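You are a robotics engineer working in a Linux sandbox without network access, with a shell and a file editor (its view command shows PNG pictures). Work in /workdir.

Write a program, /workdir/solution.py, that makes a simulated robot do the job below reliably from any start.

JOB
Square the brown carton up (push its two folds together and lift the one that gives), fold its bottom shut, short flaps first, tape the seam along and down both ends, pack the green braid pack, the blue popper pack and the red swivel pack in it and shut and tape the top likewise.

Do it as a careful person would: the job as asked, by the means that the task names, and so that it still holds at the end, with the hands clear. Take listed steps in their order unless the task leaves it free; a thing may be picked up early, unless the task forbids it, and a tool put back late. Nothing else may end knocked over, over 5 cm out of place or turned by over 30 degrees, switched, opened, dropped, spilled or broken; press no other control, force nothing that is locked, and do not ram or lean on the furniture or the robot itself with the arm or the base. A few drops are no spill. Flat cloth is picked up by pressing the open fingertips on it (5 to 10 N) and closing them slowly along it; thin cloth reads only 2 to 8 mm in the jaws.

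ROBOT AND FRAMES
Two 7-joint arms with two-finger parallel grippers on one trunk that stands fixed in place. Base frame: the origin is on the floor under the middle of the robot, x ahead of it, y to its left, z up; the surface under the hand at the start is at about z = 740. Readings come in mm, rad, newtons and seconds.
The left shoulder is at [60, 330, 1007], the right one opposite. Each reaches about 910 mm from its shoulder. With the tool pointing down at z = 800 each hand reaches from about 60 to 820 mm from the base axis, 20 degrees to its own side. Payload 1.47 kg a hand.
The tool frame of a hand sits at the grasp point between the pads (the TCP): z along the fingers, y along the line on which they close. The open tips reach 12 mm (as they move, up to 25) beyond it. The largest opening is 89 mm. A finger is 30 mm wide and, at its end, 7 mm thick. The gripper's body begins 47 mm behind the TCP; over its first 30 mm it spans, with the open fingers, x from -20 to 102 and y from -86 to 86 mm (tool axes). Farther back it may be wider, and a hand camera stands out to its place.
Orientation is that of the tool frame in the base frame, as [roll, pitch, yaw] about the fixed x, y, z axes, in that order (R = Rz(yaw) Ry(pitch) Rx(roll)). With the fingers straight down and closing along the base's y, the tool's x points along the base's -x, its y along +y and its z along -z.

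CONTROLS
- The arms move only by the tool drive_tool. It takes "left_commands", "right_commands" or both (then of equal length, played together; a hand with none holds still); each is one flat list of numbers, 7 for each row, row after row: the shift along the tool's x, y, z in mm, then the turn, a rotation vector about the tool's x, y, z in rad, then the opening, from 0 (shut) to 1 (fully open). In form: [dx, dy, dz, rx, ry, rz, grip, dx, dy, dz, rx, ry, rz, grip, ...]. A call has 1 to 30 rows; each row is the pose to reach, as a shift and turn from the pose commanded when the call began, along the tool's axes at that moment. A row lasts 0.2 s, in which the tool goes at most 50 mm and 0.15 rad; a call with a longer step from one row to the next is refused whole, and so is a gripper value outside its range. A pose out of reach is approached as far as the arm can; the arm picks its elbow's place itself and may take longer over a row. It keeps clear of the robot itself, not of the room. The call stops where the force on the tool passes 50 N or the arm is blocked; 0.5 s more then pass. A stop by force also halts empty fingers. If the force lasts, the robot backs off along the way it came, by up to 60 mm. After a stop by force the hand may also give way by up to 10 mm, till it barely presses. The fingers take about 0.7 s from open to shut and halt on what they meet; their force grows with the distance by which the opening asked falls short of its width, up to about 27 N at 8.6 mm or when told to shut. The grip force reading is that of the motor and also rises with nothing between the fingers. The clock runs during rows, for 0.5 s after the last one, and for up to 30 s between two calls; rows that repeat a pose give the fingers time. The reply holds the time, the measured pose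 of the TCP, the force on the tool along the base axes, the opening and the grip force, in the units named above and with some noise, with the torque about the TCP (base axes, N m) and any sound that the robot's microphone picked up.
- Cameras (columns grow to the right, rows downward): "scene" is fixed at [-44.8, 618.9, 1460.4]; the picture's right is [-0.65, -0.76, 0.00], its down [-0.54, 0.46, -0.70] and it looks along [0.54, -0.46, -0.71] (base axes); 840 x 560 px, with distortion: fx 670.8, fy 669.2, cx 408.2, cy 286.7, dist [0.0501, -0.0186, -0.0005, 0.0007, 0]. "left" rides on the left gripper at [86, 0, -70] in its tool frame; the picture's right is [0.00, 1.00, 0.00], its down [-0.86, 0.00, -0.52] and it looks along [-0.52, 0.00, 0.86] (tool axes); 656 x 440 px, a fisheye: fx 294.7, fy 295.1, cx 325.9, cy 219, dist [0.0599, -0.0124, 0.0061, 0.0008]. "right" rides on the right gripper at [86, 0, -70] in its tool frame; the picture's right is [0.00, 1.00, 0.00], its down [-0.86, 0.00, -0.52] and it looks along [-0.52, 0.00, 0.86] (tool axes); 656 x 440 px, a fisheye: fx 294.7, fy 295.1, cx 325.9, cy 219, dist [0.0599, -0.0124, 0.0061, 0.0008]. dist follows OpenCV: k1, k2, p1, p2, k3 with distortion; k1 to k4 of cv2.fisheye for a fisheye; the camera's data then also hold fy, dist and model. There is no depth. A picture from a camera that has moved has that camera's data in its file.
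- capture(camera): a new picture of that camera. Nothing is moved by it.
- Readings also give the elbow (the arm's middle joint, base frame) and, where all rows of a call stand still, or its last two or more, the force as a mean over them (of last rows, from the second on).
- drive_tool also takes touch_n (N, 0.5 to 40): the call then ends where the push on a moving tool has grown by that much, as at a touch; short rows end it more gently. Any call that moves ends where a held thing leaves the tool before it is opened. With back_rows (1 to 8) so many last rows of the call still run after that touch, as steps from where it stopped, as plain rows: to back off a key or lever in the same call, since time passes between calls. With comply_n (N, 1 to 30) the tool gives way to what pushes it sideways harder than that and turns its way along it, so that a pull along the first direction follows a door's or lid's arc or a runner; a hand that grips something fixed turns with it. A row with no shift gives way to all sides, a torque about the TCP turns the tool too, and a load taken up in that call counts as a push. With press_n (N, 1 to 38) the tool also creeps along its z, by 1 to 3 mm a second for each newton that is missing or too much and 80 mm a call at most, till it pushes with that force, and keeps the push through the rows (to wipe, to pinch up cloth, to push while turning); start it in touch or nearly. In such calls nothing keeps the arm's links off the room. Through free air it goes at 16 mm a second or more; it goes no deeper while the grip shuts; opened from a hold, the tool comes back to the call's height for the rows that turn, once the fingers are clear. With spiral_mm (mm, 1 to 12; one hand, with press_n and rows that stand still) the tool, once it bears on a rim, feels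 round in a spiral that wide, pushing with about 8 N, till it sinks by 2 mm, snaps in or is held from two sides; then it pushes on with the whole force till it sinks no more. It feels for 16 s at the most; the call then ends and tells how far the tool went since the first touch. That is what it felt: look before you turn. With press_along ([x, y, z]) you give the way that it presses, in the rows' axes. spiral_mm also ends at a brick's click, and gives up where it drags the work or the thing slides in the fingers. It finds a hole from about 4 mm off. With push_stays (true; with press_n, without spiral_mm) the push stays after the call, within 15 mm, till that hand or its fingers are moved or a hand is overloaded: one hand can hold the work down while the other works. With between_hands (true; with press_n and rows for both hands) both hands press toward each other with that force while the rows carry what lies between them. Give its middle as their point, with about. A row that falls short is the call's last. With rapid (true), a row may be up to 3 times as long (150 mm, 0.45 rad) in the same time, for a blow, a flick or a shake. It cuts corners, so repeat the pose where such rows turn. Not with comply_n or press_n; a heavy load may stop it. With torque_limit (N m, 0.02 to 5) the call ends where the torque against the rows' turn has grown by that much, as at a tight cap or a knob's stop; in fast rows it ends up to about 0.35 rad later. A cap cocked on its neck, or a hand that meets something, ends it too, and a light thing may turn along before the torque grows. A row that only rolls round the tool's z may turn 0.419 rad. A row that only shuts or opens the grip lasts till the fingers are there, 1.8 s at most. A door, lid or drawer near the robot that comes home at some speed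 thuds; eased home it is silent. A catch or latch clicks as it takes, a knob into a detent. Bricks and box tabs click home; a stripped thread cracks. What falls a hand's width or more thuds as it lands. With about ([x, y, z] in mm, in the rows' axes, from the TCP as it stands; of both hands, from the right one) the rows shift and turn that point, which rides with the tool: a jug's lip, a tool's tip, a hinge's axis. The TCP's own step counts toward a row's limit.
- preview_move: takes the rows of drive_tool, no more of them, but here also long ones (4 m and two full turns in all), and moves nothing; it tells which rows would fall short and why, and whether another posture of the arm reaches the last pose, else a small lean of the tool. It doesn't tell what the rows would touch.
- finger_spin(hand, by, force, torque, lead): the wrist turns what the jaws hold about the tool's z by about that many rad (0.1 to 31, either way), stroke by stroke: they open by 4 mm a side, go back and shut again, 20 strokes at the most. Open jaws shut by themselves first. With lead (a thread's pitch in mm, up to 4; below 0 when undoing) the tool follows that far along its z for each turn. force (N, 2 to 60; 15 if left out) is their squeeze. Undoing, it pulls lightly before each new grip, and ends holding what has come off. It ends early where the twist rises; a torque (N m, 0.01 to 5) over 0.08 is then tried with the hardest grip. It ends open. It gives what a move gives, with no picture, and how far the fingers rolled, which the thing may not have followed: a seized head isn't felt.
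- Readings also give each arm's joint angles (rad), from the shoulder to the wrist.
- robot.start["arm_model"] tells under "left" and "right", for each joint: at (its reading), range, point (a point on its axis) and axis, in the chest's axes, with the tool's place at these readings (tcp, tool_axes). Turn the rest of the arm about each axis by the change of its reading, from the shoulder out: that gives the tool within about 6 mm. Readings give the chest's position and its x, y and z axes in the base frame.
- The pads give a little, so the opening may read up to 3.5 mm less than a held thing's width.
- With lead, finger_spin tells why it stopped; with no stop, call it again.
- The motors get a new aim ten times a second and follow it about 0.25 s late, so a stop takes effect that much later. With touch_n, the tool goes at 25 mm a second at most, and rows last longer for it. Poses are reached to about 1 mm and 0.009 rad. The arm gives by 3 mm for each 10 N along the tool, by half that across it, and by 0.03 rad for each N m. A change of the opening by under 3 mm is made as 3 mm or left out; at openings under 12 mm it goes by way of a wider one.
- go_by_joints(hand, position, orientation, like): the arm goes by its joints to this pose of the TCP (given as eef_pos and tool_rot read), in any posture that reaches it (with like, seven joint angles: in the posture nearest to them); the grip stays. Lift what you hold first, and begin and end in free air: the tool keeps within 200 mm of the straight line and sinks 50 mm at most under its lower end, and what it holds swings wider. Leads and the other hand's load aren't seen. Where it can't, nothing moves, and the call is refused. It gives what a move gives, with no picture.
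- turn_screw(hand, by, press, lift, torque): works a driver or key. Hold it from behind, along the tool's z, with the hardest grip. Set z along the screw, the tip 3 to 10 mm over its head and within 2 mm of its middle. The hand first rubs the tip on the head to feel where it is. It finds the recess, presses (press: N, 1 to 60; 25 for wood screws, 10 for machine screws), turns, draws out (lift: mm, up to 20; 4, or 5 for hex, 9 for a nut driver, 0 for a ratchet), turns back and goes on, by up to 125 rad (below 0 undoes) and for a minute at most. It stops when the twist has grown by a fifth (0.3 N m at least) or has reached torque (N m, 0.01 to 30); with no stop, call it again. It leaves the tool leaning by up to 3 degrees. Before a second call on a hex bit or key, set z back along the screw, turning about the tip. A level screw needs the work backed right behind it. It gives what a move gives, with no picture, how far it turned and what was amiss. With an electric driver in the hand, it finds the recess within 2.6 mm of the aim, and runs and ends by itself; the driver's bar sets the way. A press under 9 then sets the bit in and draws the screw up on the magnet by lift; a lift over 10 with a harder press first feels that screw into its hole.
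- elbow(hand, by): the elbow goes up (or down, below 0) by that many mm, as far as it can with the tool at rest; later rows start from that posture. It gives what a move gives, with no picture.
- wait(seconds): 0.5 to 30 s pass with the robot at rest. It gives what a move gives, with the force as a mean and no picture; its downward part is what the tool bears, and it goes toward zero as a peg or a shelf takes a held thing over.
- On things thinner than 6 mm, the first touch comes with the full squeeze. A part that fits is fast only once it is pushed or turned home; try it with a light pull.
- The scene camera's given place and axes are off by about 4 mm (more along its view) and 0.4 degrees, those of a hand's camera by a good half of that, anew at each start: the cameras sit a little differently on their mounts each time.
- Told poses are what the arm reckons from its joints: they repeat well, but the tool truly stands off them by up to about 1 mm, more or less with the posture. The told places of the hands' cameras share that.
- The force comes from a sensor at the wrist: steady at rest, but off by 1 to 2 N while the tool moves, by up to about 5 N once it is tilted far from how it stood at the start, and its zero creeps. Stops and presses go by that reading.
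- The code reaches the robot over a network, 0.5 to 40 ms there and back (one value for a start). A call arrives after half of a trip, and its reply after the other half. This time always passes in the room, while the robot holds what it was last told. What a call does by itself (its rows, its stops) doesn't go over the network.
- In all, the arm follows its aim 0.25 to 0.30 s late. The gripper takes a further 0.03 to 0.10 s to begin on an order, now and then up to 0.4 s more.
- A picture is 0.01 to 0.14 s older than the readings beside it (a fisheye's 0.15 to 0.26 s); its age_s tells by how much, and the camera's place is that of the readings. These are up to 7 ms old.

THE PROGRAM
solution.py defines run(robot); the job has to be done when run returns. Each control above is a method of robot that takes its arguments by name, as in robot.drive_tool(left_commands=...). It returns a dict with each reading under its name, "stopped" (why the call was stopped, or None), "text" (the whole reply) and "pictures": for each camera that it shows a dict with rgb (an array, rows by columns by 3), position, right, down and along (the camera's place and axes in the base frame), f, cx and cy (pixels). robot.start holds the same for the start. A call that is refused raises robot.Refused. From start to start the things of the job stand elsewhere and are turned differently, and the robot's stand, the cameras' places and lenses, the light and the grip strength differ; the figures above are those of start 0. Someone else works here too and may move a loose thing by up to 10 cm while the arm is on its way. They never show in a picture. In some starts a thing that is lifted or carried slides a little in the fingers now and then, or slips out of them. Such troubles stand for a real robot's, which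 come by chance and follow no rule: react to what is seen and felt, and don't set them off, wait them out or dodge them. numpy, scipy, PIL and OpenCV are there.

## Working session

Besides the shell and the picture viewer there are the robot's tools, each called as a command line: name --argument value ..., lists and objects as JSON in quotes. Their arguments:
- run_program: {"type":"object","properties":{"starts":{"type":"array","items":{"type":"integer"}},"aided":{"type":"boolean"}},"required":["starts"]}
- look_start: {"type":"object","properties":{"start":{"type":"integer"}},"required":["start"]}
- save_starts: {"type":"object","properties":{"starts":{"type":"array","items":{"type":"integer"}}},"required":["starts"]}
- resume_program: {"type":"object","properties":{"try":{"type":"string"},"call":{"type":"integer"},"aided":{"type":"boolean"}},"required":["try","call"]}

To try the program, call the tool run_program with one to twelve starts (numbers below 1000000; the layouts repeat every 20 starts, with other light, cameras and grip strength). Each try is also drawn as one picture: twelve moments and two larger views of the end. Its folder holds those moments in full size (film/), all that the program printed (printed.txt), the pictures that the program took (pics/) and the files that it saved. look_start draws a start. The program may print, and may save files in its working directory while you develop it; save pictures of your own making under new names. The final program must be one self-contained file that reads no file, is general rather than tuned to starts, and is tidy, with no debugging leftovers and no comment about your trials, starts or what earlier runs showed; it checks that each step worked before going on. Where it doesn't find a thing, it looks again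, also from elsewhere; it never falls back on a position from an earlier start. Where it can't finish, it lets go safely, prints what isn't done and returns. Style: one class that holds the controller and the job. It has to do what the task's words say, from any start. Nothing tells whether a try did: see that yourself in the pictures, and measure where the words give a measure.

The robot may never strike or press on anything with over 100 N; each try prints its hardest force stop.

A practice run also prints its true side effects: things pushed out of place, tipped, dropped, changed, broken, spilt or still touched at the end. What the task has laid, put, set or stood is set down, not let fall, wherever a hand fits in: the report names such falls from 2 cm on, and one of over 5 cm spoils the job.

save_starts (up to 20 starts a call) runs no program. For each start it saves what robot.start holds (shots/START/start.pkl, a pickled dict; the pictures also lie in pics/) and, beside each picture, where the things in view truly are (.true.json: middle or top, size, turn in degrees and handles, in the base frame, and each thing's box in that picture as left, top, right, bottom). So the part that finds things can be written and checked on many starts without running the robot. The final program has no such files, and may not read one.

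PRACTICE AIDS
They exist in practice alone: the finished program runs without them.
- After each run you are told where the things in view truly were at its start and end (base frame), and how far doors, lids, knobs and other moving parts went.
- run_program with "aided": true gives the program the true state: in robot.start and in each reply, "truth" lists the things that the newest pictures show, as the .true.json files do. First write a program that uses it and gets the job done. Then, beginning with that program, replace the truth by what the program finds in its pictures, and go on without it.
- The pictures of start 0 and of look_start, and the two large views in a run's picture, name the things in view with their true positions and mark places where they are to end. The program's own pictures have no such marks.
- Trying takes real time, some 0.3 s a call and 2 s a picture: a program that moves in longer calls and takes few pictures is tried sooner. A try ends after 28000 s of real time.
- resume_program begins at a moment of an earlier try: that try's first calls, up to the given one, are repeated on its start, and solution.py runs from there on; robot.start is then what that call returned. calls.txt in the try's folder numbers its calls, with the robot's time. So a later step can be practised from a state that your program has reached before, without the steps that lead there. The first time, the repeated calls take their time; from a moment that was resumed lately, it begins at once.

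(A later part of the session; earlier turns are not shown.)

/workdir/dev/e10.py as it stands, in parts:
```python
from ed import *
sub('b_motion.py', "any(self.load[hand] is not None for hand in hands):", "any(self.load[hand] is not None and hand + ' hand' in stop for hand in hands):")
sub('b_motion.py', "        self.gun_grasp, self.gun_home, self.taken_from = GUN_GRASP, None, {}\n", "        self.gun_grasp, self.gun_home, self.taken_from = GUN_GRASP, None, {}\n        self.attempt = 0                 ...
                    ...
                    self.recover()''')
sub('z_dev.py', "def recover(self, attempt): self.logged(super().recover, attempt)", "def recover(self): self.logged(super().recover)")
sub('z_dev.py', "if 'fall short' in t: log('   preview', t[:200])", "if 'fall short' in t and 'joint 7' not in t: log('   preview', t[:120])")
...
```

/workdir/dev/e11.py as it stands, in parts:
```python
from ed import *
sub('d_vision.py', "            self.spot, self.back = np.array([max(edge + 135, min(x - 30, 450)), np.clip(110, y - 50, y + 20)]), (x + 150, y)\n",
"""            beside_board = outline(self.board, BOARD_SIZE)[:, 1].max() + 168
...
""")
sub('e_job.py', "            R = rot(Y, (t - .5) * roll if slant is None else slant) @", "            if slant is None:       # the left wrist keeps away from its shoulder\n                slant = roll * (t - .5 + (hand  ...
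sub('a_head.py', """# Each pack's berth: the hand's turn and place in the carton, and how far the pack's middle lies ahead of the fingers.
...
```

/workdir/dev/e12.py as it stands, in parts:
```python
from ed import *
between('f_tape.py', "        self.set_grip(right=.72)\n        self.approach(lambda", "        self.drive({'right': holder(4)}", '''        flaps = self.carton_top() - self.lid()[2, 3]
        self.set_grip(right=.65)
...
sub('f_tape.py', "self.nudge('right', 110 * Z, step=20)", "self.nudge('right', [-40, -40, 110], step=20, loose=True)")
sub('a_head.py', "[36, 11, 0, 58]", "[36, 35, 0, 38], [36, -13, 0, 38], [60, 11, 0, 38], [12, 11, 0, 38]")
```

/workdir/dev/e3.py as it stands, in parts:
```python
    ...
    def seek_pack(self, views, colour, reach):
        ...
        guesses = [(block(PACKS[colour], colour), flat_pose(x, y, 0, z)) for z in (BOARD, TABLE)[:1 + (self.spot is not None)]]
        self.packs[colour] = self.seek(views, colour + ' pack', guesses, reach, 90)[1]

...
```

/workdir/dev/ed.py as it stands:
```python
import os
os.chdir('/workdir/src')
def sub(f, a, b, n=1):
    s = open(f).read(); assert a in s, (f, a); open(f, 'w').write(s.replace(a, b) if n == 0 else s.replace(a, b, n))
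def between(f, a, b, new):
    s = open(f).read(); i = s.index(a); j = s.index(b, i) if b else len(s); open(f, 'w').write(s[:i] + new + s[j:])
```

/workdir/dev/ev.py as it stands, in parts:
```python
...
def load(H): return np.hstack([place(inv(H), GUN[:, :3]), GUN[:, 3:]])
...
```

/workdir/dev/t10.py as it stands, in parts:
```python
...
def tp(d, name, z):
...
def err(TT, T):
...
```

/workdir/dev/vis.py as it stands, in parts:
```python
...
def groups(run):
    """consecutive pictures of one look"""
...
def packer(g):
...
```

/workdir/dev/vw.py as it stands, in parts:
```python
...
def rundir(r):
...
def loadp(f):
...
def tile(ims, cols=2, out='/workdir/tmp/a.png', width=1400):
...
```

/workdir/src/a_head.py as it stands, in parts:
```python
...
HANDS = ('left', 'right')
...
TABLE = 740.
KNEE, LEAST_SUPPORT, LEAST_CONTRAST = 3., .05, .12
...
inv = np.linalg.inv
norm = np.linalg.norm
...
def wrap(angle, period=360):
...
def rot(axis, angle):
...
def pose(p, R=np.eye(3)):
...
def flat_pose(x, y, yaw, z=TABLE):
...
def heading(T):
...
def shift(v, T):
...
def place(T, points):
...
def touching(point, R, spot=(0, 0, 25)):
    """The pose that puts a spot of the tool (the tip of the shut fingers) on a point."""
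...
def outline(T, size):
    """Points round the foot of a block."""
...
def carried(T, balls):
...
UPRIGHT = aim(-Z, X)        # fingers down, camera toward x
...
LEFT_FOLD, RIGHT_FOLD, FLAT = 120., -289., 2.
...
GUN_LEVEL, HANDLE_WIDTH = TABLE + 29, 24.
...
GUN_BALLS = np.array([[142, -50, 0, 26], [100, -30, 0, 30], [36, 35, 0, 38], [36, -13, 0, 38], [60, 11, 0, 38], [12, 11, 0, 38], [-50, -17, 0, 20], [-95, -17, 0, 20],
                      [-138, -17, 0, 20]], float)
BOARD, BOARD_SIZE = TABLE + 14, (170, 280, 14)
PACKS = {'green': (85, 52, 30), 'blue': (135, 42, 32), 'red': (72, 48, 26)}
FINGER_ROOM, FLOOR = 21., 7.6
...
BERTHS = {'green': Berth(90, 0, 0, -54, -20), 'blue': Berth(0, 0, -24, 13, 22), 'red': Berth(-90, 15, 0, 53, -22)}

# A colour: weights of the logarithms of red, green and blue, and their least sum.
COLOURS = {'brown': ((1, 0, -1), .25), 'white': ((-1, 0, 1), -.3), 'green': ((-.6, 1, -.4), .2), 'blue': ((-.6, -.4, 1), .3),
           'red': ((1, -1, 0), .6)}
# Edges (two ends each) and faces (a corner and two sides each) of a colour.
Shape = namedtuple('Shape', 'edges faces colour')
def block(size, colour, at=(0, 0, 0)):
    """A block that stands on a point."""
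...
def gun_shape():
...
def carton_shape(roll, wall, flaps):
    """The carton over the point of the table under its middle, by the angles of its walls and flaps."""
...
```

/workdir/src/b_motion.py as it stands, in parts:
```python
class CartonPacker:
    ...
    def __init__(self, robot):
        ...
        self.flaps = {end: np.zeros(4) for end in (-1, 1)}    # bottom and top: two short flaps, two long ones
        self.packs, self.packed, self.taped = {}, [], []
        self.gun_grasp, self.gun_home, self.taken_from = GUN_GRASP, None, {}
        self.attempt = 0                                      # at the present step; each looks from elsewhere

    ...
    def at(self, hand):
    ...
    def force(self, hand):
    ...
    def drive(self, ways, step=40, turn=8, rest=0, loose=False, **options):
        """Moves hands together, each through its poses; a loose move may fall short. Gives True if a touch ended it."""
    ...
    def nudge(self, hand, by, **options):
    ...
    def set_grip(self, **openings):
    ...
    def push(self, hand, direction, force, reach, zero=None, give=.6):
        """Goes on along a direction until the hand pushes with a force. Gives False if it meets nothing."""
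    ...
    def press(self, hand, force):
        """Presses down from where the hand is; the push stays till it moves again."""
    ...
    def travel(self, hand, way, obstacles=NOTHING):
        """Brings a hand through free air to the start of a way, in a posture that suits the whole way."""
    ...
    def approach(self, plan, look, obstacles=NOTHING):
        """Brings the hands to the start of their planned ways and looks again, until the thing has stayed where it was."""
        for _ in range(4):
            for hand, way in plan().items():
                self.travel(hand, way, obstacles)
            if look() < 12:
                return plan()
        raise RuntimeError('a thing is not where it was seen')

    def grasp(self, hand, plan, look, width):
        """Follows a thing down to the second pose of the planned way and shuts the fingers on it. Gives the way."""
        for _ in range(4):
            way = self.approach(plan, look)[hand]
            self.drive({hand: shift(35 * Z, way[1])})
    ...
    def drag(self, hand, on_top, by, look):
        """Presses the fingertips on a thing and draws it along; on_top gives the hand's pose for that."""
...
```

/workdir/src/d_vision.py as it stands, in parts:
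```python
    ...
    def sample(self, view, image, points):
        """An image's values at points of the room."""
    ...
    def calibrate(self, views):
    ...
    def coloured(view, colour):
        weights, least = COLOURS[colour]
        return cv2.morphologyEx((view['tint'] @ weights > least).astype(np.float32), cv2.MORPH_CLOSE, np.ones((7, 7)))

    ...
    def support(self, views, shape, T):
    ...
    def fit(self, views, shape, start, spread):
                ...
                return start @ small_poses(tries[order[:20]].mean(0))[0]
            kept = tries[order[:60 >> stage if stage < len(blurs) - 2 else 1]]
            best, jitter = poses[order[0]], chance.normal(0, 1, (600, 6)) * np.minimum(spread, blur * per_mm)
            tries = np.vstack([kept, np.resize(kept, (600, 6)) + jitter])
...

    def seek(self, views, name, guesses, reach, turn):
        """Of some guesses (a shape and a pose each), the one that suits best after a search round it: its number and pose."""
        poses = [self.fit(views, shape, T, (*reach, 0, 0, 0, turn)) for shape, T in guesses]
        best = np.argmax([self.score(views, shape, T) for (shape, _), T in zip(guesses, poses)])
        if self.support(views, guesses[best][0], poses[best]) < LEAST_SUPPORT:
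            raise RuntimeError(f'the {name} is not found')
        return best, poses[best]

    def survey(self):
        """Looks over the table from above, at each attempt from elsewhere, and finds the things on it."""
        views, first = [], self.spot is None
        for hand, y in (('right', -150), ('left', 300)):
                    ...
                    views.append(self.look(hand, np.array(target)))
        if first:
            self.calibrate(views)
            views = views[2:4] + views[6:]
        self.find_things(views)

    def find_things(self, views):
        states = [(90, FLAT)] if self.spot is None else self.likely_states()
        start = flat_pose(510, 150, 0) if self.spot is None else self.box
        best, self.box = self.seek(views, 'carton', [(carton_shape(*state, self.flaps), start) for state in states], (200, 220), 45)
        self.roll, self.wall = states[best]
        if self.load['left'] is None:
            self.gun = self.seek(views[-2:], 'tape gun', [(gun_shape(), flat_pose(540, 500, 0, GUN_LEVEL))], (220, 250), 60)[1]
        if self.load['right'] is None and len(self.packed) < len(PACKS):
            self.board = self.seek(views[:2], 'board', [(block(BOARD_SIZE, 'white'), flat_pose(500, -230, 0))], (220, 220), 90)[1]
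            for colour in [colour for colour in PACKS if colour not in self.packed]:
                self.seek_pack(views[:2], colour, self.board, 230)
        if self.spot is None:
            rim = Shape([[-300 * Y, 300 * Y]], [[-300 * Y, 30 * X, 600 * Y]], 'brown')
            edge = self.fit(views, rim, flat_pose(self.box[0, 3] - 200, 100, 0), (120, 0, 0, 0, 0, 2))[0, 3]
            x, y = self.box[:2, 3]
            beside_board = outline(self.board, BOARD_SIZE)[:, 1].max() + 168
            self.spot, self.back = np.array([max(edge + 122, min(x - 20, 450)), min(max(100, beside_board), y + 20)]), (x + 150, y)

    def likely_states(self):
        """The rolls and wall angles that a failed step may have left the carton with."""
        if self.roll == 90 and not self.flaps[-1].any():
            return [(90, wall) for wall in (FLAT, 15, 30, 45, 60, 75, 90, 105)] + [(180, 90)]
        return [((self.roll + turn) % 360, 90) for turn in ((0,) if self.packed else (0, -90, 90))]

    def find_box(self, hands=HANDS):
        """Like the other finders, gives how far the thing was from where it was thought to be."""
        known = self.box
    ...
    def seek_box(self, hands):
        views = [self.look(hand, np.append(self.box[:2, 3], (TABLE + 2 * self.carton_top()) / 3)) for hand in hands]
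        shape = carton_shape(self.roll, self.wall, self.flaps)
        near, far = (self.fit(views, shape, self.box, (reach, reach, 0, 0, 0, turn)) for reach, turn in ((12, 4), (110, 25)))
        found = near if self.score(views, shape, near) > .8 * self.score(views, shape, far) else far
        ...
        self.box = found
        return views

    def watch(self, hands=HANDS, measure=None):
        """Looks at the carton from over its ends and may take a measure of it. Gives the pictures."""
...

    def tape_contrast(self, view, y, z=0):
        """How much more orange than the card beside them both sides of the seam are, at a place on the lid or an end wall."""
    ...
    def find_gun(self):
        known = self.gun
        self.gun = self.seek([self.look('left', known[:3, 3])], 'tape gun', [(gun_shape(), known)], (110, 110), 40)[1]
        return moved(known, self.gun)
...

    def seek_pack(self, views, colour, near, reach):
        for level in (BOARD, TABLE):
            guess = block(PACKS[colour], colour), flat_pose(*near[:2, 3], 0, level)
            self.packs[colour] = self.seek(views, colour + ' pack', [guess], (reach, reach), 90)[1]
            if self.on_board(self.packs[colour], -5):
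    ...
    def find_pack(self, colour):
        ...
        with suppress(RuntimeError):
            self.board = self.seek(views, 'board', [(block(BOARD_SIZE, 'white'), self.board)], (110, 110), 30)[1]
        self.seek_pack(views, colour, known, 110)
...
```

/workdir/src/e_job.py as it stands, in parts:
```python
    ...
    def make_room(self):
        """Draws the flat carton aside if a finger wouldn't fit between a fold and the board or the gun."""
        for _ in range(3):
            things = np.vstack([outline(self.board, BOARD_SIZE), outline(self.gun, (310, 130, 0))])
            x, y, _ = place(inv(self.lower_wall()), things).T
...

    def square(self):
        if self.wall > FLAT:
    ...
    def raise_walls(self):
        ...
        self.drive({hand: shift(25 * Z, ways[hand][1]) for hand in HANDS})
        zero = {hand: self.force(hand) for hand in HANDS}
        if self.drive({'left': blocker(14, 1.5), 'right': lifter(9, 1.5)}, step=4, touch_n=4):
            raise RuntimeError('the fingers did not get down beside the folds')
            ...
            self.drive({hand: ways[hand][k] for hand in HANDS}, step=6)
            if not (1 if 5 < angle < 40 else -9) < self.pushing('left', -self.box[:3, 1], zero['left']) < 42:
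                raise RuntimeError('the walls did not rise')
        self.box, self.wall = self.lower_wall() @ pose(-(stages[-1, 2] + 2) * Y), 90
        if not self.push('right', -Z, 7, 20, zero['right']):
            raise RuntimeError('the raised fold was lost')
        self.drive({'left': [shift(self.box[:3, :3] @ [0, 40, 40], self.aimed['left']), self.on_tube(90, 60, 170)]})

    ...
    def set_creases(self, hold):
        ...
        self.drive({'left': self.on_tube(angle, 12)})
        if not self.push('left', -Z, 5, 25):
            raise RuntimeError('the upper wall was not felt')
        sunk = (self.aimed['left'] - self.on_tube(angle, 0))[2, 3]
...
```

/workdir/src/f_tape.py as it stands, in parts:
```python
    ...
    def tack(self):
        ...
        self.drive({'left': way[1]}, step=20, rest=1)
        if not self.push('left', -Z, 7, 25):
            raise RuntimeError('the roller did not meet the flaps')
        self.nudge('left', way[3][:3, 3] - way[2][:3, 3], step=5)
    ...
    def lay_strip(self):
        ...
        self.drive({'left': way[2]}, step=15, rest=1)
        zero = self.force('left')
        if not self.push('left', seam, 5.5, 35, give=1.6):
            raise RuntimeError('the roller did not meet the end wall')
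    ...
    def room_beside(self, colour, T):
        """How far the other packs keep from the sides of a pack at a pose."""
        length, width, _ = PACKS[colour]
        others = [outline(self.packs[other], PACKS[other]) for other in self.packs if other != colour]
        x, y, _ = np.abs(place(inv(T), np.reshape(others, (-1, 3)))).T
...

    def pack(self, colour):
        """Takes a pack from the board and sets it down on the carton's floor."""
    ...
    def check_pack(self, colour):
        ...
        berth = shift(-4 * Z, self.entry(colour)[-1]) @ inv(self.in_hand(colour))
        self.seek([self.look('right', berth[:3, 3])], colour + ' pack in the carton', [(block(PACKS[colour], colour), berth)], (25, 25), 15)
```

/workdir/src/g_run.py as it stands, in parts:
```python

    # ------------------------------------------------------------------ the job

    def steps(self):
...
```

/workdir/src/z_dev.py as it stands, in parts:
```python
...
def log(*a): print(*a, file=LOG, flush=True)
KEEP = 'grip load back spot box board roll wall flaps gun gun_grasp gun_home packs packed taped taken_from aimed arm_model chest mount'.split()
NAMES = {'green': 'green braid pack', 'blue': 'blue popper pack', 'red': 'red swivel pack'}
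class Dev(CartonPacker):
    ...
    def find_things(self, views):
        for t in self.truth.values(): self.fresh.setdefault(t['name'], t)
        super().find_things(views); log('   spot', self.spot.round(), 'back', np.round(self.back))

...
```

```bash
cd /workdir/dev; cat > e13.py <<'EOF'
from ed import *
sub('a_head.py', """# A colour: weights of the logarithms of red, green and blue, and their least sum.
COLOURS = {'brown': ((1, 0, -1), .25), 'white': ((-1, 0, 1), -.3), 'green': ((-.6, 1, -.4), .2), 'blue': ((-.6, -.4, 1), .3),
           'red': ((1, -1, 0), .6)}""", """# A colour: weights of the logarithms of red, green and blue, their least sum, and how telling the colour is.
COLOURS = {'brown': ((1, 0, -1), .25, 1), 'white': ((-1, 0, 1), -.3, 1), 'green': ((-.6, 1, -.4), .2, 2),
           'blue': ((-.6, -.4, 1), .3, 2), 'red': ((1, -1, 0), .6, 2)}""")
sub('d_vision.py', """        weights, least = COLOURS[colour]
        return cv2.morphologyEx((view['tint'] @ weights > least).astype(np.float32), cv2.MORPH_CLOSE, np.ones((7, 7)))""",
"""        weights, least, worth = COLOURS[colour]
        return cv2.morphologyEx(np.float32(worth * (view['tint'] @ weights > least)), cv2.MORPH_CLOSE, np.ones((7, 7)))""")
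between('d_vision.py', "    def seek(self, views, name", "    def survey", '''    def seek(self, views, name, guesses, reach, turn):
        """Of some guesses (a shape and a pose each), the one that suits best after a search round it: its number and pose."""
        fits = [(k, self.fit(views, shape, T, (span, span, 0, 0, 0, angle)), trust) for k, (shape, T) in enumerate(guesses)
                for span, angle, trust in ((12, 4, 1), (reach, turn, .8))]
        best, T, _ = max(fits, key=lambda fit: fit[2] * self.score(views, guesses[fit[0]][0], fit[1]))
        shape = guesses[best][0]
        if self.support(views, shape, T) < LEAST_SUPPORT * COLOURS[shape.colour][2]:
            raise RuntimeError(f'the {name} is not found')
        return best, T

''')
sub('d_vision.py', "(200, 220), 45)", "220, 45)")
sub('d_vision.py', "(220, 250), 60)", "250, 60)")
sub('d_vision.py', "(220, 220), 90)", "220, 90)")
sub('d_vision.py', "(110, 110), 40)", "110, 40)")
sub('d_vision.py', "(110, 110), 30)", "110, 30)")
sub('d_vision.py', "(reach, reach), 90)", "reach, 90)")
sub('d_vision.py', "flat_pose(*near[:2, 3], 0, level)", "flat_pose(*near[:2, 3], heading(near), level)")
sub('f_tape.py', "(25, 25), 15)", "25, 15)")
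between('d_vision.py', "        shape = carton_shape(self.roll, self.wall, self.flaps)\n        near, far", "        return views\n\n    def watch",
"""        self.box = self.seek(views, 'carton', [(carton_shape(self.roll, self.wall, self.flaps), self.box)], 110, 25)[1]
""")
EOF
python3 e13.py
cat > reg.py <<'EOF'
"""reg.py KIND RUNS: replays the looks with the present code"""
from t10 import *
import sys
NAMES = {'green': 'green braid pack', 'blue': 'blue popper pack', 'red': 'red swivel pack'}
kind = sys.argv[1]; errs = []; sups = []
for run in sys.argv[2:]:
    for f in sorted(glob.glob(vw.rundir(run) + f'/p*_{kind}.pkl')):
        d = vw.loadp(f); p = packer([d]); hand = d['hand']
        if not hasattr(p, 'size'): p.size = dict(PACKS)
        if kind == 'find_gun': items = [('gun', gun_shape(), p.gun, tp(d, 'red tape gun', 0), 40)]
        else: items = [(c, block(PACKS[c], c), T, tp(d, NAMES[c], PACKS[c][2] / 2), 90) for c, T in p.packs.items()]
        v = p.look(hand, items[0][2][:3, 3])
        for name, sh, known, TT, turn in items:
            if TT is None: continue
            out = []
            for off in (np.eye(4), flat_pose(60, -50, 25, 0), flat_pose(-70, 30, -20, 0)):
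                try:
                    T = p.seek([v], name, [(sh, TT @ off)], 110, turn)[1]; e = inv(TT) @ T; s = p.support([v], sh, T)
                    bad = norm(e[:2, 3]) > 4.5 or abs(wrap(heading(e), 180)) > 2.5
                    out.append(('BAD ' if bad else '') + err(TT, T) + ' s%.2f' % s)
                    if not bad: errs.append([*e[:2, 3], wrap(heading(e), 180)]); sups.append(s)
                except RuntimeError: out.append('NF')
            if any(o.startswith(('BAD', 'NF')) for o in out) or kind == 'find_gun' and '-v' in os.environ.get('V', ''): print(d['name'][:9], name, ' | '.join(out), flush=True)
print('rms', np.sqrt(np.mean(np.square(errs), 0)).round(2), len(errs), 'sup', np.percentile(sups, [0, 5, 50]).round(3))
EOF
export OMP_NUM_THREADS=1; (timeout 550 python3 reg.py find_gun 40s0 40s10 40s11 40s12 37s3 37s14 36s3 36s14 > ../tmp/r1.txt 2>&1 &  timeout 550 python3 reg.py find_pack 40s0 40s10 40s11 37s3 > ../tmp/r2.txt 2>&1; wait); cat ../tmp/r1.txt ../tmp/r2.txt | cut -c1-170
```

```text
40s10 035 gun BAD 4.0 -3.4 0.0 -0.1 s0.27 | BAD 4.1 -3.6 0.0 -0.2 s0.28 | BAD 4.0 -3.4 0.0 0.0 s0.28
40s12 032 gun -1.4 -2.4 0.0 -0.6 s0.24 | BAD 69.5 73.4 0.0 34.9 s0.16 | -1.0 -2.4 0.0 -0.6 s0.25
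40s12 035 gun -0.9 -2.5 0.0 -0.6 s0.24 | BAD 69.3 73.7 0.0 35.1 s0.16 | -0.9 -2.6 0.0 -0.6 s0.24
40s12 038 gun -0.7 -2.7 0.0 -0.6 s0.24 | BAD 69.4 73.3 0.0 34.9 s0.16 | -0.6 -2.7 0.0 -0.6 s0.25
40s12 041 gun -0.9 -2.6 0.0 -0.6 s0.25 | BAD 69.5 72.9 0.0 34.5 s0.16 | -0.9 -2.6 0.0 -0.6 s0.25
40s12 047 gun -0.9 -2.8 0.0 -0.5 s0.25 | BAD 68.3 73.8 0.0 35.4 s0.16 | -0.9 -2.8 0.0 -0.6 s0.25
40s12 050 gun -0.9 -2.7 0.0 -0.6 s0.25 | BAD 67.6 75.0 0.0 35.8 s0.16 | -1.1 -2.6 0.0 -0.6 s0.25
40s12 053 gun -0.8 -2.8 0.0 -0.6 s0.24 | BAD 67.9 74.3 0.0 35.6 s0.16 | -0.9 -2.8 0.0 -0.6 s0.25
40s12 056 gun -1.0 -2.7 0.0 -0.6 s0.25 | BAD 70.8 71.3 0.0 33.7 s0.16 | BAD -1.7 15.6 0.0 -28.9 s0.23
40s12 062 gun -1.0 -2.4 0.0 -0.6 s0.25 | BAD 68.6 73.8 0.0 35.3 s0.16 | -0.9 -2.4 0.0 -0.5 s0.25
40s12 065 gun -0.5 -2.8 0.0 -0.6 s0.25 | BAD 69.2 73.3 0.0 34.9 s0.15 | -0.5 -2.8 0.0 -0.6 s0.25
40s12 068 gun -1.1 -2.6 0.0 -0.6 s0.25 | BAD 68.6 74.0 0.0 35.2 s0.16 | -1.1 -2.6 0.0 -0.5 s0.25
40s12 071 gun -0.6 -2.6 0.0 -0.6 s0.25 | BAD 69.1 73.5 0.0 34.9 s0.16 | -0.6 -2.6 0.0 -0.6 s0.25
40s12 077 gun -0.6 -2.7 0.0 -0.6 s0.25 | BAD 69.2 73.9 0.0 35.2 s0.16 | -0.7 -2.8 0.0 -0.8 s0.25
40s12 080 gun -1.0 -2.6 0.0 -0.6 s0.24 | BAD 68.4 74.0 0.0 35.4 s0.16 | -0.9 -2.7 0.0 -0.7 s0.24
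40s12 083 gun -0.8 -2.6 0.0 -0.7 s0.24 | BAD 70.5 71.6 0.0 33.8 s0.16 | -0.6 -2.6 0.0 -0.6 s0.24
40s12 086 gun -1.1 -2.7 0.0 -0.6 s0.24 | BAD 68.5 74.0 0.0 35.5 s0.16 | BAD -1.6 15.4 0.0 -28.6 s0.24
rms [0.89 2.29 0.5 ] 201 sup [0.239 0.245 0.354]
40s0 054_ blue -1.4 -0.2 0.0 -0.2 s0.25 | BAD 17.6 -0.2 0.0 -0.5 s0.23 | BAD 17.2 -0.2 0.0 -0.4 s0.23
40s0 060_ green NF | NF | NF
40s0 061_ green NF | NF | NF
40s0 061_ blue NF | NF | NF
40s0 066_ blue -1.1 -0.3 0.0 -0.1 s0.23 | BAD 16.7 -0.0 0.0 -0.5 s0.22 | BAD 16.5 -0.1 0.0 -0.2 s0.22
40s10 070 red BAD 6.9 -23.5 0.0 -1.1 s0.22 | NF | BAD 6.9 -23.4 0.0 -1.5 s0.22
40s11 080 blue -0.2 -0.8 0.0 -0.2 s0.24 | BAD 18.1 -0.8 0.0 0.0 s0.24 | BAD 18.3 -0.8 0.0 0.0 s0.23
rms [1.46 1.01 0.44] 135 sup [0.227 0.237 0.289]
```

```bash
cd /workdir/dev; cat > e14.py <<'EOF'
from ed import *
sub('d_vision.py', """            kept = tries[order[:60 >> stage if stage < len(blurs) - 2 else 1]]
""", """            distinct = order[np.sort(np.unique(np.rint(tries[order] / per_mm / blur / 2), return_index=True, axis=0)[1])]
            kept = tries[distinct[:60 >> stage if stage < len(blurs) - 2 else 1]]
""")
EOF
python3 e14.py; sed -i 's/for off in (np.eye(4), flat_pose(60, -50, 25, 0), flat_pose(-70, 30, -20, 0)):/for off in (np.eye(4), flat_pose(60, -50, 25, 0), flat_pose(-70, 30, -20, 0), flat_pose(18, 0, 0, 0), flat_pose(-20, 0, 0, 0)):/' reg.py
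export OMP_NUM_THREADS=1; (timeout 550 python3 reg.py find_gun 40s0 40s10 40s11 37s3 37s14 36s3 36s14 40s12 > ../tmp/r1.txt 2>&1 &  timeout 550 python3 reg.py find_pack 40s0 40s10 40s11 37s3 > ../tmp/r2.txt 2>&1; wait); (head -n 4 ../tmp/r1.txt; tail -n 2 ../tmp/r1.txt; cat ../tmp/r2.txt) | cut -c1-190
```

```text
40s10 033 gun 2.0 -3.4 0.0 -0.3 s0.36 | 1.9 -3.3 0.0 -0.2 s0.36 | 1.8 -3.4 0.0 -0.3 s0.36 | BAD 3.1 -3.5 0.0 -0.1 s0.35 | 1.9 -3.4 0.0 -0.3 s0.36
40s10 035 gun BAD 4.0 -3.5 0.0 -0.1 s0.28 | BAD 4.0 -3.4 0.0 -0.0 s0.27 | BAD 4.0 -3.5 0.0 -0.1 s0.27 | BAD 4.2 -3.6 0.0 -0.4 s0.28 | BAD 4.0 -3.5 0.0 0.0 s0.27
40s10 044 gun 1.7 -3.8 0.0 -0.3 s0.35 | 1.8 -3.8 0.0 -0.4 s0.35 | 1.7 -3.8 0.0 -0.5 s0.35 | 2.7 -3.5 0.0 0.0 s0.34 | BAD -2.2 -4.5 0.0 -0.6 s0.28
40s10 094 gun 1.6 -2.6 0.0 -0.2 s0.28 | 1.5 -2.6 0.0 -0.3 s0.27 | 1.6 -2.6 0.0 -0.2 s0.27 | BAD 4.4 -2.5 0.0 0.0 s0.23 | 1.5 -2.7 0.0 -0.3 s0.27
40s12 086 gun -1.1 -2.7 0.0 -0.6 s0.24 | BAD 68.5 74.0 0.0 35.4 s0.16 | -1.1 -2.8 0.0 -0.7 s0.24 | BAD -1.6 15.3 0.0 -28.4 s0.24 | BAD -8.0 -2.3 0.0 -0.3 s0.18
rms [1.24 2.3  0.55] 331 sup [0.166 0.244 0.337]
40s0 054_ blue -1.5 -0.1 0.0 -0.3 s0.25 | BAD 17.4 -0.2 0.0 -0.3 s0.23 | BAD 17.5 -0.3 0.0 -0.3 s0.23 | BAD 17.4 -0.3 0.0 -0.4 s0.23 | BAD -6.4 -0.1 0.0 -0.3 s0.22
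40s0 055_ blue -1.4 -0.8 0.0 -0.6 s0.26 | -1.4 -0.7 0.0 -0.6 s0.26 | -1.4 -0.8 0.0 -0.5 s0.26 | BAD 18.2 -1.1 0.0 -0.8 s0.22 | -1.5 -1.1 0.0 -0.2 s0.26
40s0 055_ red -1.3 -2.0 0.0 0.2 s0.23 | -1.3 -2.0 0.0 0.3 s0.23 | -1.4 -2.1 0.0 -0.0 s0.23 | 0.3 -1.6 0.0 1.3 s0.21 | BAD -3.8 -2.9 0.0 -1.4 s0.18
40s0 060_ green NF | NF | NF | NF | NF
40s0 060_ blue -1.8 -1.8 0.0 -0.6 s0.24 | -1.8 -2.0 0.0 -0.5 s0.24 | -1.5 -2.1 0.0 -0.8 s0.24 | 1.1 -1.5 0.0 0.7 s0.23 | BAD -4.5 -1.3 0.0 0.0 s0.22
40s0 061_ green NF | NF | NF | NF | NF
40s0 061_ blue NF | NF | NF | NF | NF
40s0 066_ blue -1.1 -0.3 0.0 -0.1 s0.23 | BAD 16.8 -0.1 0.0 -0.4 s0.22 | BAD 16.5 -0.0 0.0 -0.5 s0.23 | BAD 16.4 -0.1 0.0 -0.6 s0.22 | BAD -6.3 -0.6 0.0 0.3 s0.20
40s0 067_ blue -1.1 -0.4 0.0 -0.5 s0.24 | -0.8 -0.5 0.0 -0.4 s0.24 | -0.9 -0.2 0.0 -0.9 s0.24 | BAD 18.8 -0.5 0.0 -1.1 s0.21 | -0.9 -0.2 0.0 -1.0 s0.24
40s0 073_ blue -0.9 -0.9 0.0 -0.2 s0.37 | -0.8 -0.9 0.0 -0.2 s0.37 | -0.9 -0.9 0.0 -0.2 s0.37 | BAD 12.4 -1.1 0.0 -0.4 s0.31 | -0.8 -1.0 0.0 -0.2 s0.37
40s0 074_ blue -0.9 -1.1 0.0 -0.3 s0.33 | -0.9 -1.1 0.0 -0.2 s0.33 | -0.8 -1.1 0.0 -0.2 s0.33 | BAD 9.6 -1.1 0.0 -0.5 s0.26 | BAD -10.6 -0.9 0.0 -0.3 s0.27
40s10 055 blue -1.2 0.2 0.0 -0.4 s0.28 | -1.0 0.2 0.0 -0.3 s0.28 | -1.0 0.1 0.0 -0.4 s0.28 | 1.3 0.3 0.0 0.2 s0.25 | BAD -19.2 0.2 0.0 -0.5 s0.21
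40s10 056 blue -0.7 -1.2 0.0 -1.0 s0.24 | -0.7 -1.4 0.0 -1.2 s0.24 | -0.6 -1.2 0.0 -1.1 s0.24 | -0.7 -1.3 0.0 -1.1 s0.25 | BAD -21.3 -0.4 0.0 -0.9 s0.20
40s10 056 red -0.2 -1.8 0.0 -0.2 s0.24 | -0.1 -1.9 0.0 -0.4 s0.24 | -0.0 -1.8 0.0 -0.3 s0.24 | BAD 2.0 -3.4 0.0 -2.6 s0.21 | -0.1 -1.8 0.0 0.1 s0.24
40s10 062 blue -1.1 0.8 0.0 -0.2 s0.37 | -1.0 0.8 0.0 -0.1 s0.37 | -1.1 0.7 0.0 -0.1 s0.37 | -1.0 0.7 0.0 -0.1 s0.37 | BAD -15.0 0.8 0.0 -0.1 s0.31
40s10 063 blue -0.9 0.6 0.0 -0.5 s0.35 | -0.9 0.7 0.0 -0.5 s0.35 | -1.0 0.6 0.0 -0.6 s0.35 | -1.0 0.8 0.0 -0.5 s0.35 | BAD -14.2 1.0 0.0 -0.7 s0.29
40s10 070 red BAD 6.8 -23.3 0.0 -1.2 s0.22 | NF | BAD 6.6 -23.3 0.0 -1.2 s0.21 | BAD 6.8 -23.3 0.0 -1.3 s0.22 | BAD 6.9 -23.5 0.0 -1.2 s0.21
40s11 080 blue -0.3 -0.8 0.0 -0.0 s0.24 | BAD 18.2 -0.7 0.0 0.1 s0.23 | BAD 18.3 -0.9 0.0 0.1 s0.23 | BAD 18.0 -0.8 0.0 0.1 s0.24 | BAD -5.2 -0.8 0.0 -0.1 s0.21
40s11 081 blue -1.0 -1.4 0.0 -0.4 s0.26 | -0.8 -1.3 0.0 -0.4 s0.26 | -0.8 -1.5 0.0 -0.4 s0.26 | BAD 19.2 -1.6 0.0 -0.1 s0.23 | -0.8 -1.6 0.0 -0.1 s0.26
40s11 081 red -0.8 -2.7 0.0 -0.4 s0.27 | -0.8 -2.6 0.0 -0.6 s0.27 | -0.8 -2.6 0.0 -0.4 s0.27 | 1.7 -2.5 0.0 1.0 s0.22 | BAD -4.0 -3.9 0.0 -0.9 s0.21
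40s11 087 blue -0.1 0.0 0.0 0.0 s0.36 | 0.0 0.1 0.0 0.0 s0.36 | -0.1 -0.0 0.0 -0.0 s0.36 | BAD 13.6 0.0 0.0 -0.0 s0.30 | BAD -9.3 -0.0 0.0 0.1 s0.29
40s11 088 blue -0.8 -0.1 0.0 -0.1 s0.34 | -0.6 -0.1 0.0 0.0 s0.34 | -0.6 -0.1 0.0 -0.2 s0.35 | BAD 10.8 -0.2 0.0 -0.2 s0.29 | BAD -4.5 0.1 0.0 -0.3 s0.30
rms [1.61 1.   0.5 ] 205 sup [0.188 0.233 0.288]
```

```bash
cd /workdir/dev; cat > reg2.py <<'EOF'
"""near and far carton fits, with their scores"""
from t10 import *
import sys
for run in sys.argv[1:]:
    n = 0; ratios = []
    for g in groups(run):
        if g[0]['tag'] not in ('find_box', 'watch'): continue
        p = packer(g); TT, wall, flaps = true_box(g, p.roll, p.wall, p.flaps)
        if TT is None: continue
        views = [p.look(d['hand'], np.append(p.box[:2, 3], (TABLE + 2 * p.carton_top()) / 3)) for d in g]; sh = carton_shape(p.roll, p.wall, p.flaps)
        out = []; n += 1
        near = p.fit(views, sh, p.box, (12, 12, 0, 0, 0, 4)); s0 = p.score(views, sh, near)
        bad = lambda T: norm((inv(TT) @ T)[:2, 3]) > 5.5 or abs(wrap(heading(inv(TT) @ T), 180)) > 2.5
        if bad(near): out.append('near ' + err(TT, near))
        for off, sp in ((flat_pose(40, -50, 10, 0), (110, 110, 0, 0, 0, 25)), (flat_pose(22, 0, 0, 0), (12, 12, 0, 0, 0, 4)), (flat_pose(0, -22, 0, 0), (12, 12, 0, 0, 0, 4))):
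            T = p.fit(views, sh, p.box @ off, sp); r = p.score(views, sh, T) / s0
            if bad(T) and (r > .75 or sp[0] > 20): out.append(('far ' if sp[0] > 20 else 'stuck ') + err(TT, T) + ' r%.2f' % r)
        if out: print(g[0]['name'], len(g), ' | '.join(out), flush=True)
    print(run, n)
EOF
export OMP_NUM_THREADS=1; (timeout 570 python3 reg2.py 40s10 40s0 > ../tmp/r1.txt 2>&1 &  timeout 570 python3 reg2.py 40s11 37s3 > ../tmp/r2.txt 2>&1; wait); cat ../tmp/r1.txt ../tmp/r2.txt | cut -c1-160
```

```text
40s10 013_left_find_box 2 stuck -2.9 -7.4 0.0 2.2 r0.90
40s10 019_left_watch 2 stuck -1.2 -6.7 0.0 0.6 r0.81
40s10 023_left_find_box 2 stuck 2.2 -5.4 0.0 -2.6 r0.90
40s10 027_left_find_box 2 stuck -0.4 -7.6 0.0 0.2 r0.92
40s10 029_left_watch 2 stuck 1.7 -5.3 0.0 -0.1 r0.83
40s10 038_right_find_box 1 stuck 0.2 -8.9 0.0 0.1 r0.82
40s10 041_right_find_box 1 stuck 3.0 -9.5 0.0 -0.2 r0.77
40s10 047_left_find_box 2 near 0.4 -5.7 0.0 -0.5 | far 0.2 -5.7 0.0 -0.6 r1.00 | stuck 1.1 -7.3 0.0 -0.1 r0.97
40s10 049_left_watch 2 stuck -0.6 -5.8 0.0 -1.4 r0.83
40s10 051_left_find_box 2 stuck 1.8 -8.5 0.0 -1.7 r0.86
40s10 053_left_watch 2 stuck 1.7 -6.5 0.0 0.3 r0.87
40s10 057_left_find_box 2 stuck 1.2 -15.0 0.0 0.4 r0.78
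40s10 089_left_find_box 2 stuck -0.1 -7.2 0.0 0.1 r0.88
40s10 100_right_find_box 1 stuck 2.7 -18.0 0.0 0.0 r0.78
40s10 38
40s0 013_left_find_box 2 near -0.4 -1.3 0.0 -2.6 | far -0.4 -1.4 0.0 -2.5 r1.00 | stuck -3.1 -6.3 0.0 -1.4 r0.81
40s0 015_left_watch 2 stuck 4.6 -1.3 0.0 -3.8 r0.86
40s0 017_left_find_box 2 stuck -2.0 -5.8 0.0 -1.0 r0.80
40s0 019_left_watch 2 stuck 8.1 -1.8 0.0 -3.8 r0.76 | stuck -2.2 -5.6 0.0 0.9 r0.79
40s0 021_left_find_box 2 stuck -3.9 -6.6 0.0 0.3 r0.77
40s0 023_left_find_box 2 stuck 11.9 -4.7 0.0 -5.9 r0.78
40s0 027_left_find_box 2 stuck 1.6 -6.1 0.0 0.4 r0.87
40s0 029_left_watch 2 stuck -0.1 -5.6 0.0 -0.6 r0.85
40s0 035_right_find_box 1 stuck -1.2 -10.7 0.0 -0.5 r0.80
40s0 038_right_find_box 1 stuck -1.2 -8.2 0.0 0.2 r0.80
40s0 044_left_watch 2 stuck 4.5 -0.5 0.0 -3.0 r0.76
40s0 046_left_find_box 2 stuck 9.0 -5.3 0.0 5.0 r0.77 | stuck 3.2 -7.7 0.0 0.7 r0.94
40s0 048_left_watch 2 stuck -1.8 -5.2 0.0 -1.3 r0.83
40s0 050_left_find_box 2 stuck -0.7 -6.6 0.0 -1.6 r0.92
40s0 068_left_find_box 2 stuck -1.3 -7.1 0.0 0.1 r0.86
40s0 24
40s11 009_left_find_box 2 stuck -0.7 -6.1 0.0 0.2 r0.77
40s11 011_left_find_box 2 near 0.4 -32.2 0.0 0.2 | stuck 0.4 -33.1 0.0 0.2 r0.99
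40s11 013_left_find_box 2 stuck 5.3 2.2 0.0 -1.5 r0.78
40s11 035_left_watch 2 near 4.6 3.3 0.0 1.1 | far 4.6 3.1 0.0 1.1 r1.00 | stuck 5.6 -7.7 0.0 1.1 r0.92
40s11 041_left_find_box 2 stuck 1.6 -5.8 0.0 -1.7 r0.81
40s11 043_left_watch 2 stuck 4.3 -1.7 0.0 -2.8 r0.82
40s11 047_left_watch 2 stuck -1.4 -6.6 0.0 0.6 r0.77
40s11 055_left_find_box 2 stuck 0.8 -5.5 0.0 1.3 r0.78
40s11 063_right_find_box 1 stuck -0.7 -8.1 0.0 0.4 r0.84
40s11 072_left_find_box 2 stuck 5.6 -6.0 0.0 3.0 r0.79 | stuck 1.6 -7.4 0.0 0.6 r0.89
40s11 076_left_find_box 2 stuck -0.2 -6.4 0.0 -0.5 r0.92
40s11 078_left_watch 2 stuck 1.3 -5.5 0.0 0.1 r0.83
40s11 096_left_find_box 2 stuck 1.0 -7.6 0.0 0.5 r0.75
40s11 111_left_find_box 2 stuck -0.8 -6.7 0.0 -0.5 r0.81
40s11 119_right_find_box 1 stuck -2.0 -13.2 0.0 0.1 r0.84
40s11 48
37s3 009_left_find_box 2 stuck -0.8 -21.6 0.0 -0.7 r0.77
37s3 017_left_find_box 2 stuck 1.5 -6.8 0.0 -1.8 r0.80
37s3 023_left_watch 2 stuck 5.0 -2.3 0.0 -3.0 r0.77 | stuck -1.9 -5.3 0.0 0.3 r0.83
37s3 027_left_find_box 2 stuck -3.0 -6.9 0.0 0.3 r0.76
37s3 029_left_watch 2 stuck -0.7 -6.9 0.0 0.5 r0.75
37s3 031_left_find_box 2 stuck 0.5 -6.0 0.0 0.3 r0.88
37s3 043_right_find_box 1 stuck -0.5 -5.8 0.0 0.5 r1.01
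37s3 044_right_watch 1 stuck 3.8 1.2 0.0 -2.6 r0.82
37s3 059_right_watch 1 stuck 4.8 -2.8 0.0 -1.2 r0.77
37s3 21
```

```bash
cd /workdir/dev; cat > e15.py <<'EOF'
from ed import *
sub('d_vision.py', """        fits = [(k, self.fit(views, shape, T, (span, span, 0, 0, 0, angle)), trust) for k, (shape, T) in enumerate(guesses)
                for span, angle, trust in ((12, 4, 1), (reach, turn, .8))]
        best, T, _ = max(fits, key=lambda fit: fit[2] * self.score(views, guesses[fit[0]][0], fit[1]))
""", """        fits = [(k, self.fit(views, shape, T, (span, span, 0, 0, 0, angle)))
                for k, (shape, T) in enumerate(guesses) for span, angle in ((12, 4), (reach, turn))]
        best, T = max(fits, key=lambda fit: self.score(views, guesses[fit[0]][0], fit[1]))
""")
between('d_vision.py', "    def find_things(self, views):", "    def likely_states", '''    def find_things(self, views):
        """Finds all things for the first time and picks a spot for the work."""
        self.box = self.seek(views, 'carton', [(carton_shape(90, FLAT, self.flaps), flat_pose(510, 150, 0))], 220, 45)[1]
        self.gun = self.seek(views[2:], 'tape gun', [(gun_shape(), flat_pose(540, 500, 0, GUN_LEVEL))], 250, 60)[1]
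        for colour, size in PACKS.items():
            self.packs[colour] = self.seek(views[:2], colour + ' pack', [(block(size, colour), flat_pose(500, -200, 0, BOARD))], 250, 90)[1]
        under = flat_pose(*np.mean([T[:2, 3] for T in self.packs.values()], 0), 0)
        self.board = self.seek(views[:2], 'board', [(block(BOARD_SIZE, 'white'), under)], 70, 90)[1]
        rim, (x, y) = Shape([[-300 * Y, 300 * Y]], [[-300 * Y, 30 * X, 600 * Y]], 'brown'), self.box[:2, 3]
        edge = self.fit(views, rim, flat_pose(x - 200, 100, 0), (120, 0, 0, 0, 0, 2))[0, 3]
        beside_board = outline(self.board, BOARD_SIZE)[:, 1].max() + 168
        self.spot, self.back = np.array([max(edge + 122, min(x - 20, 450)), min(max(100, beside_board), y + 20)]), (x + 150, y)

    def find_again(self, views):
        """Finds the things after a failure, when they may have been pushed or have fallen."""
        states = self.likely_states()
        best, self.box = self.seek(views, 'carton', [(carton_shape(*state, self.flaps), self.box) for state in states], 220, 45)
        self.roll, self.wall = states[best]
        if self.load['left'] is None:
            self.gun = self.seek(views[-2:], 'tape gun', [(gun_shape(), self.gun)], 250, 60)[1]
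        if self.load['right'] is None:
            for colour in self.packs:
                with suppress(RuntimeError):
                    self.seek_pack(views[:2], colour, 250, itertools.permutations(PACKS[colour]))

''')
sub('d_vision.py', """        if first:
            self.calibrate(views)
            views = views[2:4] + views[6:]
        self.find_things(views)
""", """        if first:
            self.calibrate(views)
            self.find_things(views[2:4] + views[6:])
        else:
            self.find_again(views)
""")
between('d_vision.py', "    def seek_pack(self, views", None, '''    def seek_pack(self, views, colour, reach, sizes=None):
        """A pack that has fallen may lie on another side, so that its sizes come in another order."""
        known, sizes = self.packs[colour], [size for size in sizes or [self.size[colour]] if size[0] > size[1]]
        for level in (BOARD, TABLE):
            guesses = [(block(size, colour), flat_pose(*known[:2, 3], heading(known), level)) for size in sizes]
            best, T = self.seek(views, colour + ' pack', guesses, reach, 90)
            if self.on_board(T, -5):
                break
        self.packs[colour], self.size[colour] = T, sizes[best]

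    def find_pack(self, colour):
        """Finds a pack, and the board and the other packs if they are in sight."""
        known = self.packs[colour]
        views = [self.look('right', known[:3, 3])]
        with suppress(RuntimeError):
            self.board = self.seek(views, 'board', [(block(BOARD_SIZE, 'white'), self.board)], 110, 30)[1]
        self.seek_pack(views, colour, 110)
        for other in [other for other in self.packs if other != colour]:
            with suppress(RuntimeError):
                self.seek_pack(views, other, 110)
        return moved(known, self.packs[colour])
''')
sub('b_motion.py', "        self.packs, self.packed, self.taped = {}, [], []\n", "        self.packs, self.size = {}, dict(PACKS)               # the packs still to be packed, and their sizes as they lie\n        self.packed, self.taped = [], []\n")
s = open('f_tape.py').read()
s = s.replace('PACKS[colour]', 'self.size[colour]').replace('PACKS[other]', 'self.size[other]')
s = s.replace("""        return touching([-BERTHS[colour].ahead, 0, self.size[colour][2] - 15], rot(Y, BERTHS[colour].lean) @ UPRIGHT, (0, 0, 22))""",
"""        (length, _, height), berth = self.size[colour], BERTHS[colour]
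        return touching([-berth.ahead * length / PACKS[colour][0], 0, height - 15], rot(Y, berth.lean) @ UPRIGHT, (0, 0, 22))""")
open('f_tape.py', 'w').write(s)
sub('z_dev.py', "packs packed", "packs size packed")
sub('z_dev.py', "        super().find_things(views); log(", "        super().find_things(views); log(")
sub('z_dev.py', "    def tape_contrast", """    def find_again(self, views):
        super().find_again(views); log('   sizes', self.size)

    def tape_contrast""")
# squaring
between('e_job.py', "        for _ in range(3):\n            things = np.vstack", "    def square", '''        for _ in range(4):
            board, gun = place(inv(self.lower_wall()), outline(self.board, BOARD_SIZE)), carried(inv(self.lower_wall()) @ self.gun, GUN_BALLS)
            least = board[np.abs(board[:, 0]) < 25, 1].max(initial=-999) - RIGHT_FOLD + 36
            most = (gun[:, 1] - gun[:, 3])[np.abs(gun[:, 0]) < gun[:, 3] + 20].min(initial=999) - LEFT_FOLD - 42
            by = np.clip(0, least, most) if least < most else (least + most) / 2
            if abs(by) < 5:
                return
            self.drag('left', lambda: self.box @ touching(10 * Z, UPRIGHT, (0, 0, 12)), (by + 2 * np.sign(by)) * self.box[:3, 1], self.find_box)
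        raise RuntimeError('no room beside the flat carton')

''')
sub('e_job.py', """        if not self.push('right', -Z, 7, 20, zero['right']):
            raise RuntimeError('the raised fold was lost')
""", """        self.press('right', 10)
        if (self.at('right') - ways['right'][-1])[2, 3] < -12:
            raise RuntimeError('the raised fold was lost')
""")
sub('e_job.py', "if not self.push('left', -Z, 5, 25):\n            raise RuntimeError('the upper wall", "if not self.push('left', -Z, 7, 25):\n            raise RuntimeError('the upper wall")
EOF
python3 e15.py; cd ../src; grep -n "def press" -A4 b_motion.py; grep -n "self.size" f_tape.py | cut -c1-170
```

```text
97:    def press(self, hand, force):
98-        """Presses down from where the hand is; the push stays till it moves again."""
99-        self.drive({hand: self.aimed[hand]}, rest=8, press_n=force, press_along=(-self.aimed[hand][2, :3]).tolist(), push_stays=True)
100-
101-    def travel(self, hand, way, obstacles=NOTHING):
167:        length, width, _ = self.size[colour]
168:        others = [outline(self.packs[other], self.size[other]) for other in self.packs if other != colour]
180:        (_, width, height), T = self.size[colour], self.packs[colour]
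192:        (length, _, height), berth = self.size[colour], BERTHS[colour]
219:        length, width, _ = self.size[colour]
243:            self.set_grip(right=(self.size[colour][1] + 6) / 89)
252:        self.seek([self.look('right', berth[:3, 3])], colour + ' pack in the carton', [(block(self.size[colour], colour), berth)], 25, 15)
```

```bash
cd /workdir/dev; cat > e16.py <<'EOF'
from ed import *
between('f_tape.py', "    def pack(self, colour):", "\n    # ------------------------------------------------------------------ the job" if 0 else None, '''    def put_in(self, colour):
        """Sets the held pack down on the carton's floor or, if that has failed twice, on a pack that lies in its berth."""
        way = self.entry(colour)
        self.travel('right', [shift(15 * Z, way[0]), way[1], way[-1]])
        self.find_box()
        way = self.entry(colour)
        self.drive({'right': way[0]})
        if self.drive({'right': way[1:]}, step=5, touch_n=6) and (self.at('right') - way[-1])[2, 3] > (10 if self.attempt < 2 else 40):
            raise RuntimeError('the hand did not get into the carton')
        if not self.push('right', -Z, 2.5, 20):
            raise RuntimeError("the carton's floor was not felt")
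        self.load['right'] = None
        self.set_grip(right=(self.size[colour][1] + 6) / 89)
        self.nudge('right', 25 * Z, step=6)
        self.drive({'right': [shift((way[1] - self.aimed['right'])[2, 3] * Z, self.aimed['right']), way[0]]}, step=12, loose=True)

    def in_carton(self, colour):
        """Whether the cameras see 12 square cm of a pack's colour inside the carton."""
        views = self.watch()
        inside = place(self.box, list(itertools.product(range(-75, 76, 10), range(-110, 111, 10), [FLOOR + 25])))
        return max(np.count_nonzero(self.sample(view, self.coloured(view, colour) * view['clear'], inside)) for view in views) > 12

    def pack(self, colour):
        """A pack that has slipped from the fingers may lie in the carton already."""
        if self.load['right'] is not None or not (self.attempt and self.in_carton(colour)):
            if self.load['right'] is None:
                self.take_pack(colour)
            self.put_in(colour)
            if not self.in_carton(colour):
                raise RuntimeError(f'the {colour} pack is not seen in the carton')
        del self.packs[colour]
''')
sub('b_motion.py', "        self.packed, self.taped = [], []\n", "        self.taped = []\n")
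sub('d_vision.py', "((0,) if self.packed else (0, -90, 90))", "((0, -90, 90) if len(self.packs) == len(PACKS) else (0,))")
sub('z_dev.py', "packs size packed", "packs size")
sub('z_dev.py', "    def tape_contrast", """    def in_carton(self, colour):
        r = super().in_carton(colour); t = self.fresh.get(NAMES[colour])
        log('   in carton', colour, r, t and (place(inv(self.box), t['centre']).round().tolist(), round(wrap(t['yaw'] - heading(self.box), 180)), t.get('tilt'))); return r

    def tape_contrast""")
sub('e_job.py', """        zero = {hand: self.force(hand) for hand in HANDS}
        if self.drive({'left': blocker(14, 1.5)""", """        zero = self.force('left')
        if self.drive({'left': blocker(14, 1.5)""")
sub('e_job.py', "zero['left']) < 42", "zero) < 42")
EOF
python3 e16.py
cat > t12.py <<'EOF'
from t10 import *
for run in ('40s10', '40s11', '40s0'):
    for g in groups(run):
        if g[0]['tag'] != 'watch' or len(g) < 2 or g[0]['me']['roll'] != 0 or g[0]['me']['flaps'][1].any(): continue
        p = packer(g); views = [p.look(d['hand'], p.box[:3, 3] + 120 * Z) for d in g]
        inside = place(p.box, list(itertools.product(range(-75, 76, 10), range(-110, 111, 10), [FLOOR + 25])))
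        print(g[0]['name'], p.packed, {c: [np.count_nonzero(p.sample(v, p.coloured(v, c) * v['clear'], inside)) for v in views] for c in PACKS})
    if run == '40s10': vw.tile([v['rgb'][..., ::-1] for v in views])
EOF
OMP_NUM_THREADS=1 python3 t12.py
```

```text
40s10 053_left_watch [] {'green': [np.int64(0), np.int64(0)], 'blue': [np.int64(0), np.int64(0)], 'red': [np.int64(0), np.int64(0)]}
40s10 060_left_watch ['green'] {'green': [np.int64(54), np.int64(19)], 'blue': [np.int64(0), np.int64(0)], 'red': [np.int64(0), np.int64(0)]}
40s10 067_left_watch ['green', 'blue'] {'green': [np.int64(52), np.int64(16)], 'blue': [np.int64(63), np.int64(67)], 'red': [np.int64(0), np.int64(0)]}
40s10 077_left_watch ['green', 'blue', 'red'] {'green': [np.int64(53), np.int64(22)], 'blue': [np.int64(68), np.int64(69)], 'red': [np.int64(11), np.int64(39)]}
40s11 078_left_watch [] {'green': [np.int64(0), np.int64(0)], 'blue': [np.int64(0), np.int64(0)], 'red': [np.int64(0), np.int64(0)]}
40s11 085_left_watch ['green'] {'green': [np.int64(58), np.int64(24)], 'blue': [np.int64(0), np.int64(0)], 'red': [np.int64(0), np.int64(0)]}
40s11 092_left_watch ['green', 'blue'] {'green': [np.int64(53), np.int64(16)], 'blue': [np.int64(67), np.int64(66)], 'red': [np.int64(0), np.int64(0)]}
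40s11 099_left_watch ['green', 'blue', 'red'] {'green': [np.int64(56), np.int64(24)], 'blue': [np.int64(67), np.int64(70)], 'red': [np.int64(12), np.int64(39)]}
40s0 052_left_watch [] {'green': [np.int64(0), np.int64(0)], 'blue': [np.int64(0), np.int64(0)], 'red': [np.int64(0), np.int64(0)]}
40s0 071_left_watch ['green'] {'green': [np.int64(55), np.int64(21)], 'blue': [np.int64(0), np.int64(0)], 'red': [np.int64(0), np.int64(0)]}
40s0 078_left_watch ['green', 'blue'] {'green': [np.int64(56), np.int64(18)], 'blue': [np.int64(63), np.int64(68)], 'red': [np.int64(0), np.int64(0)]}
```

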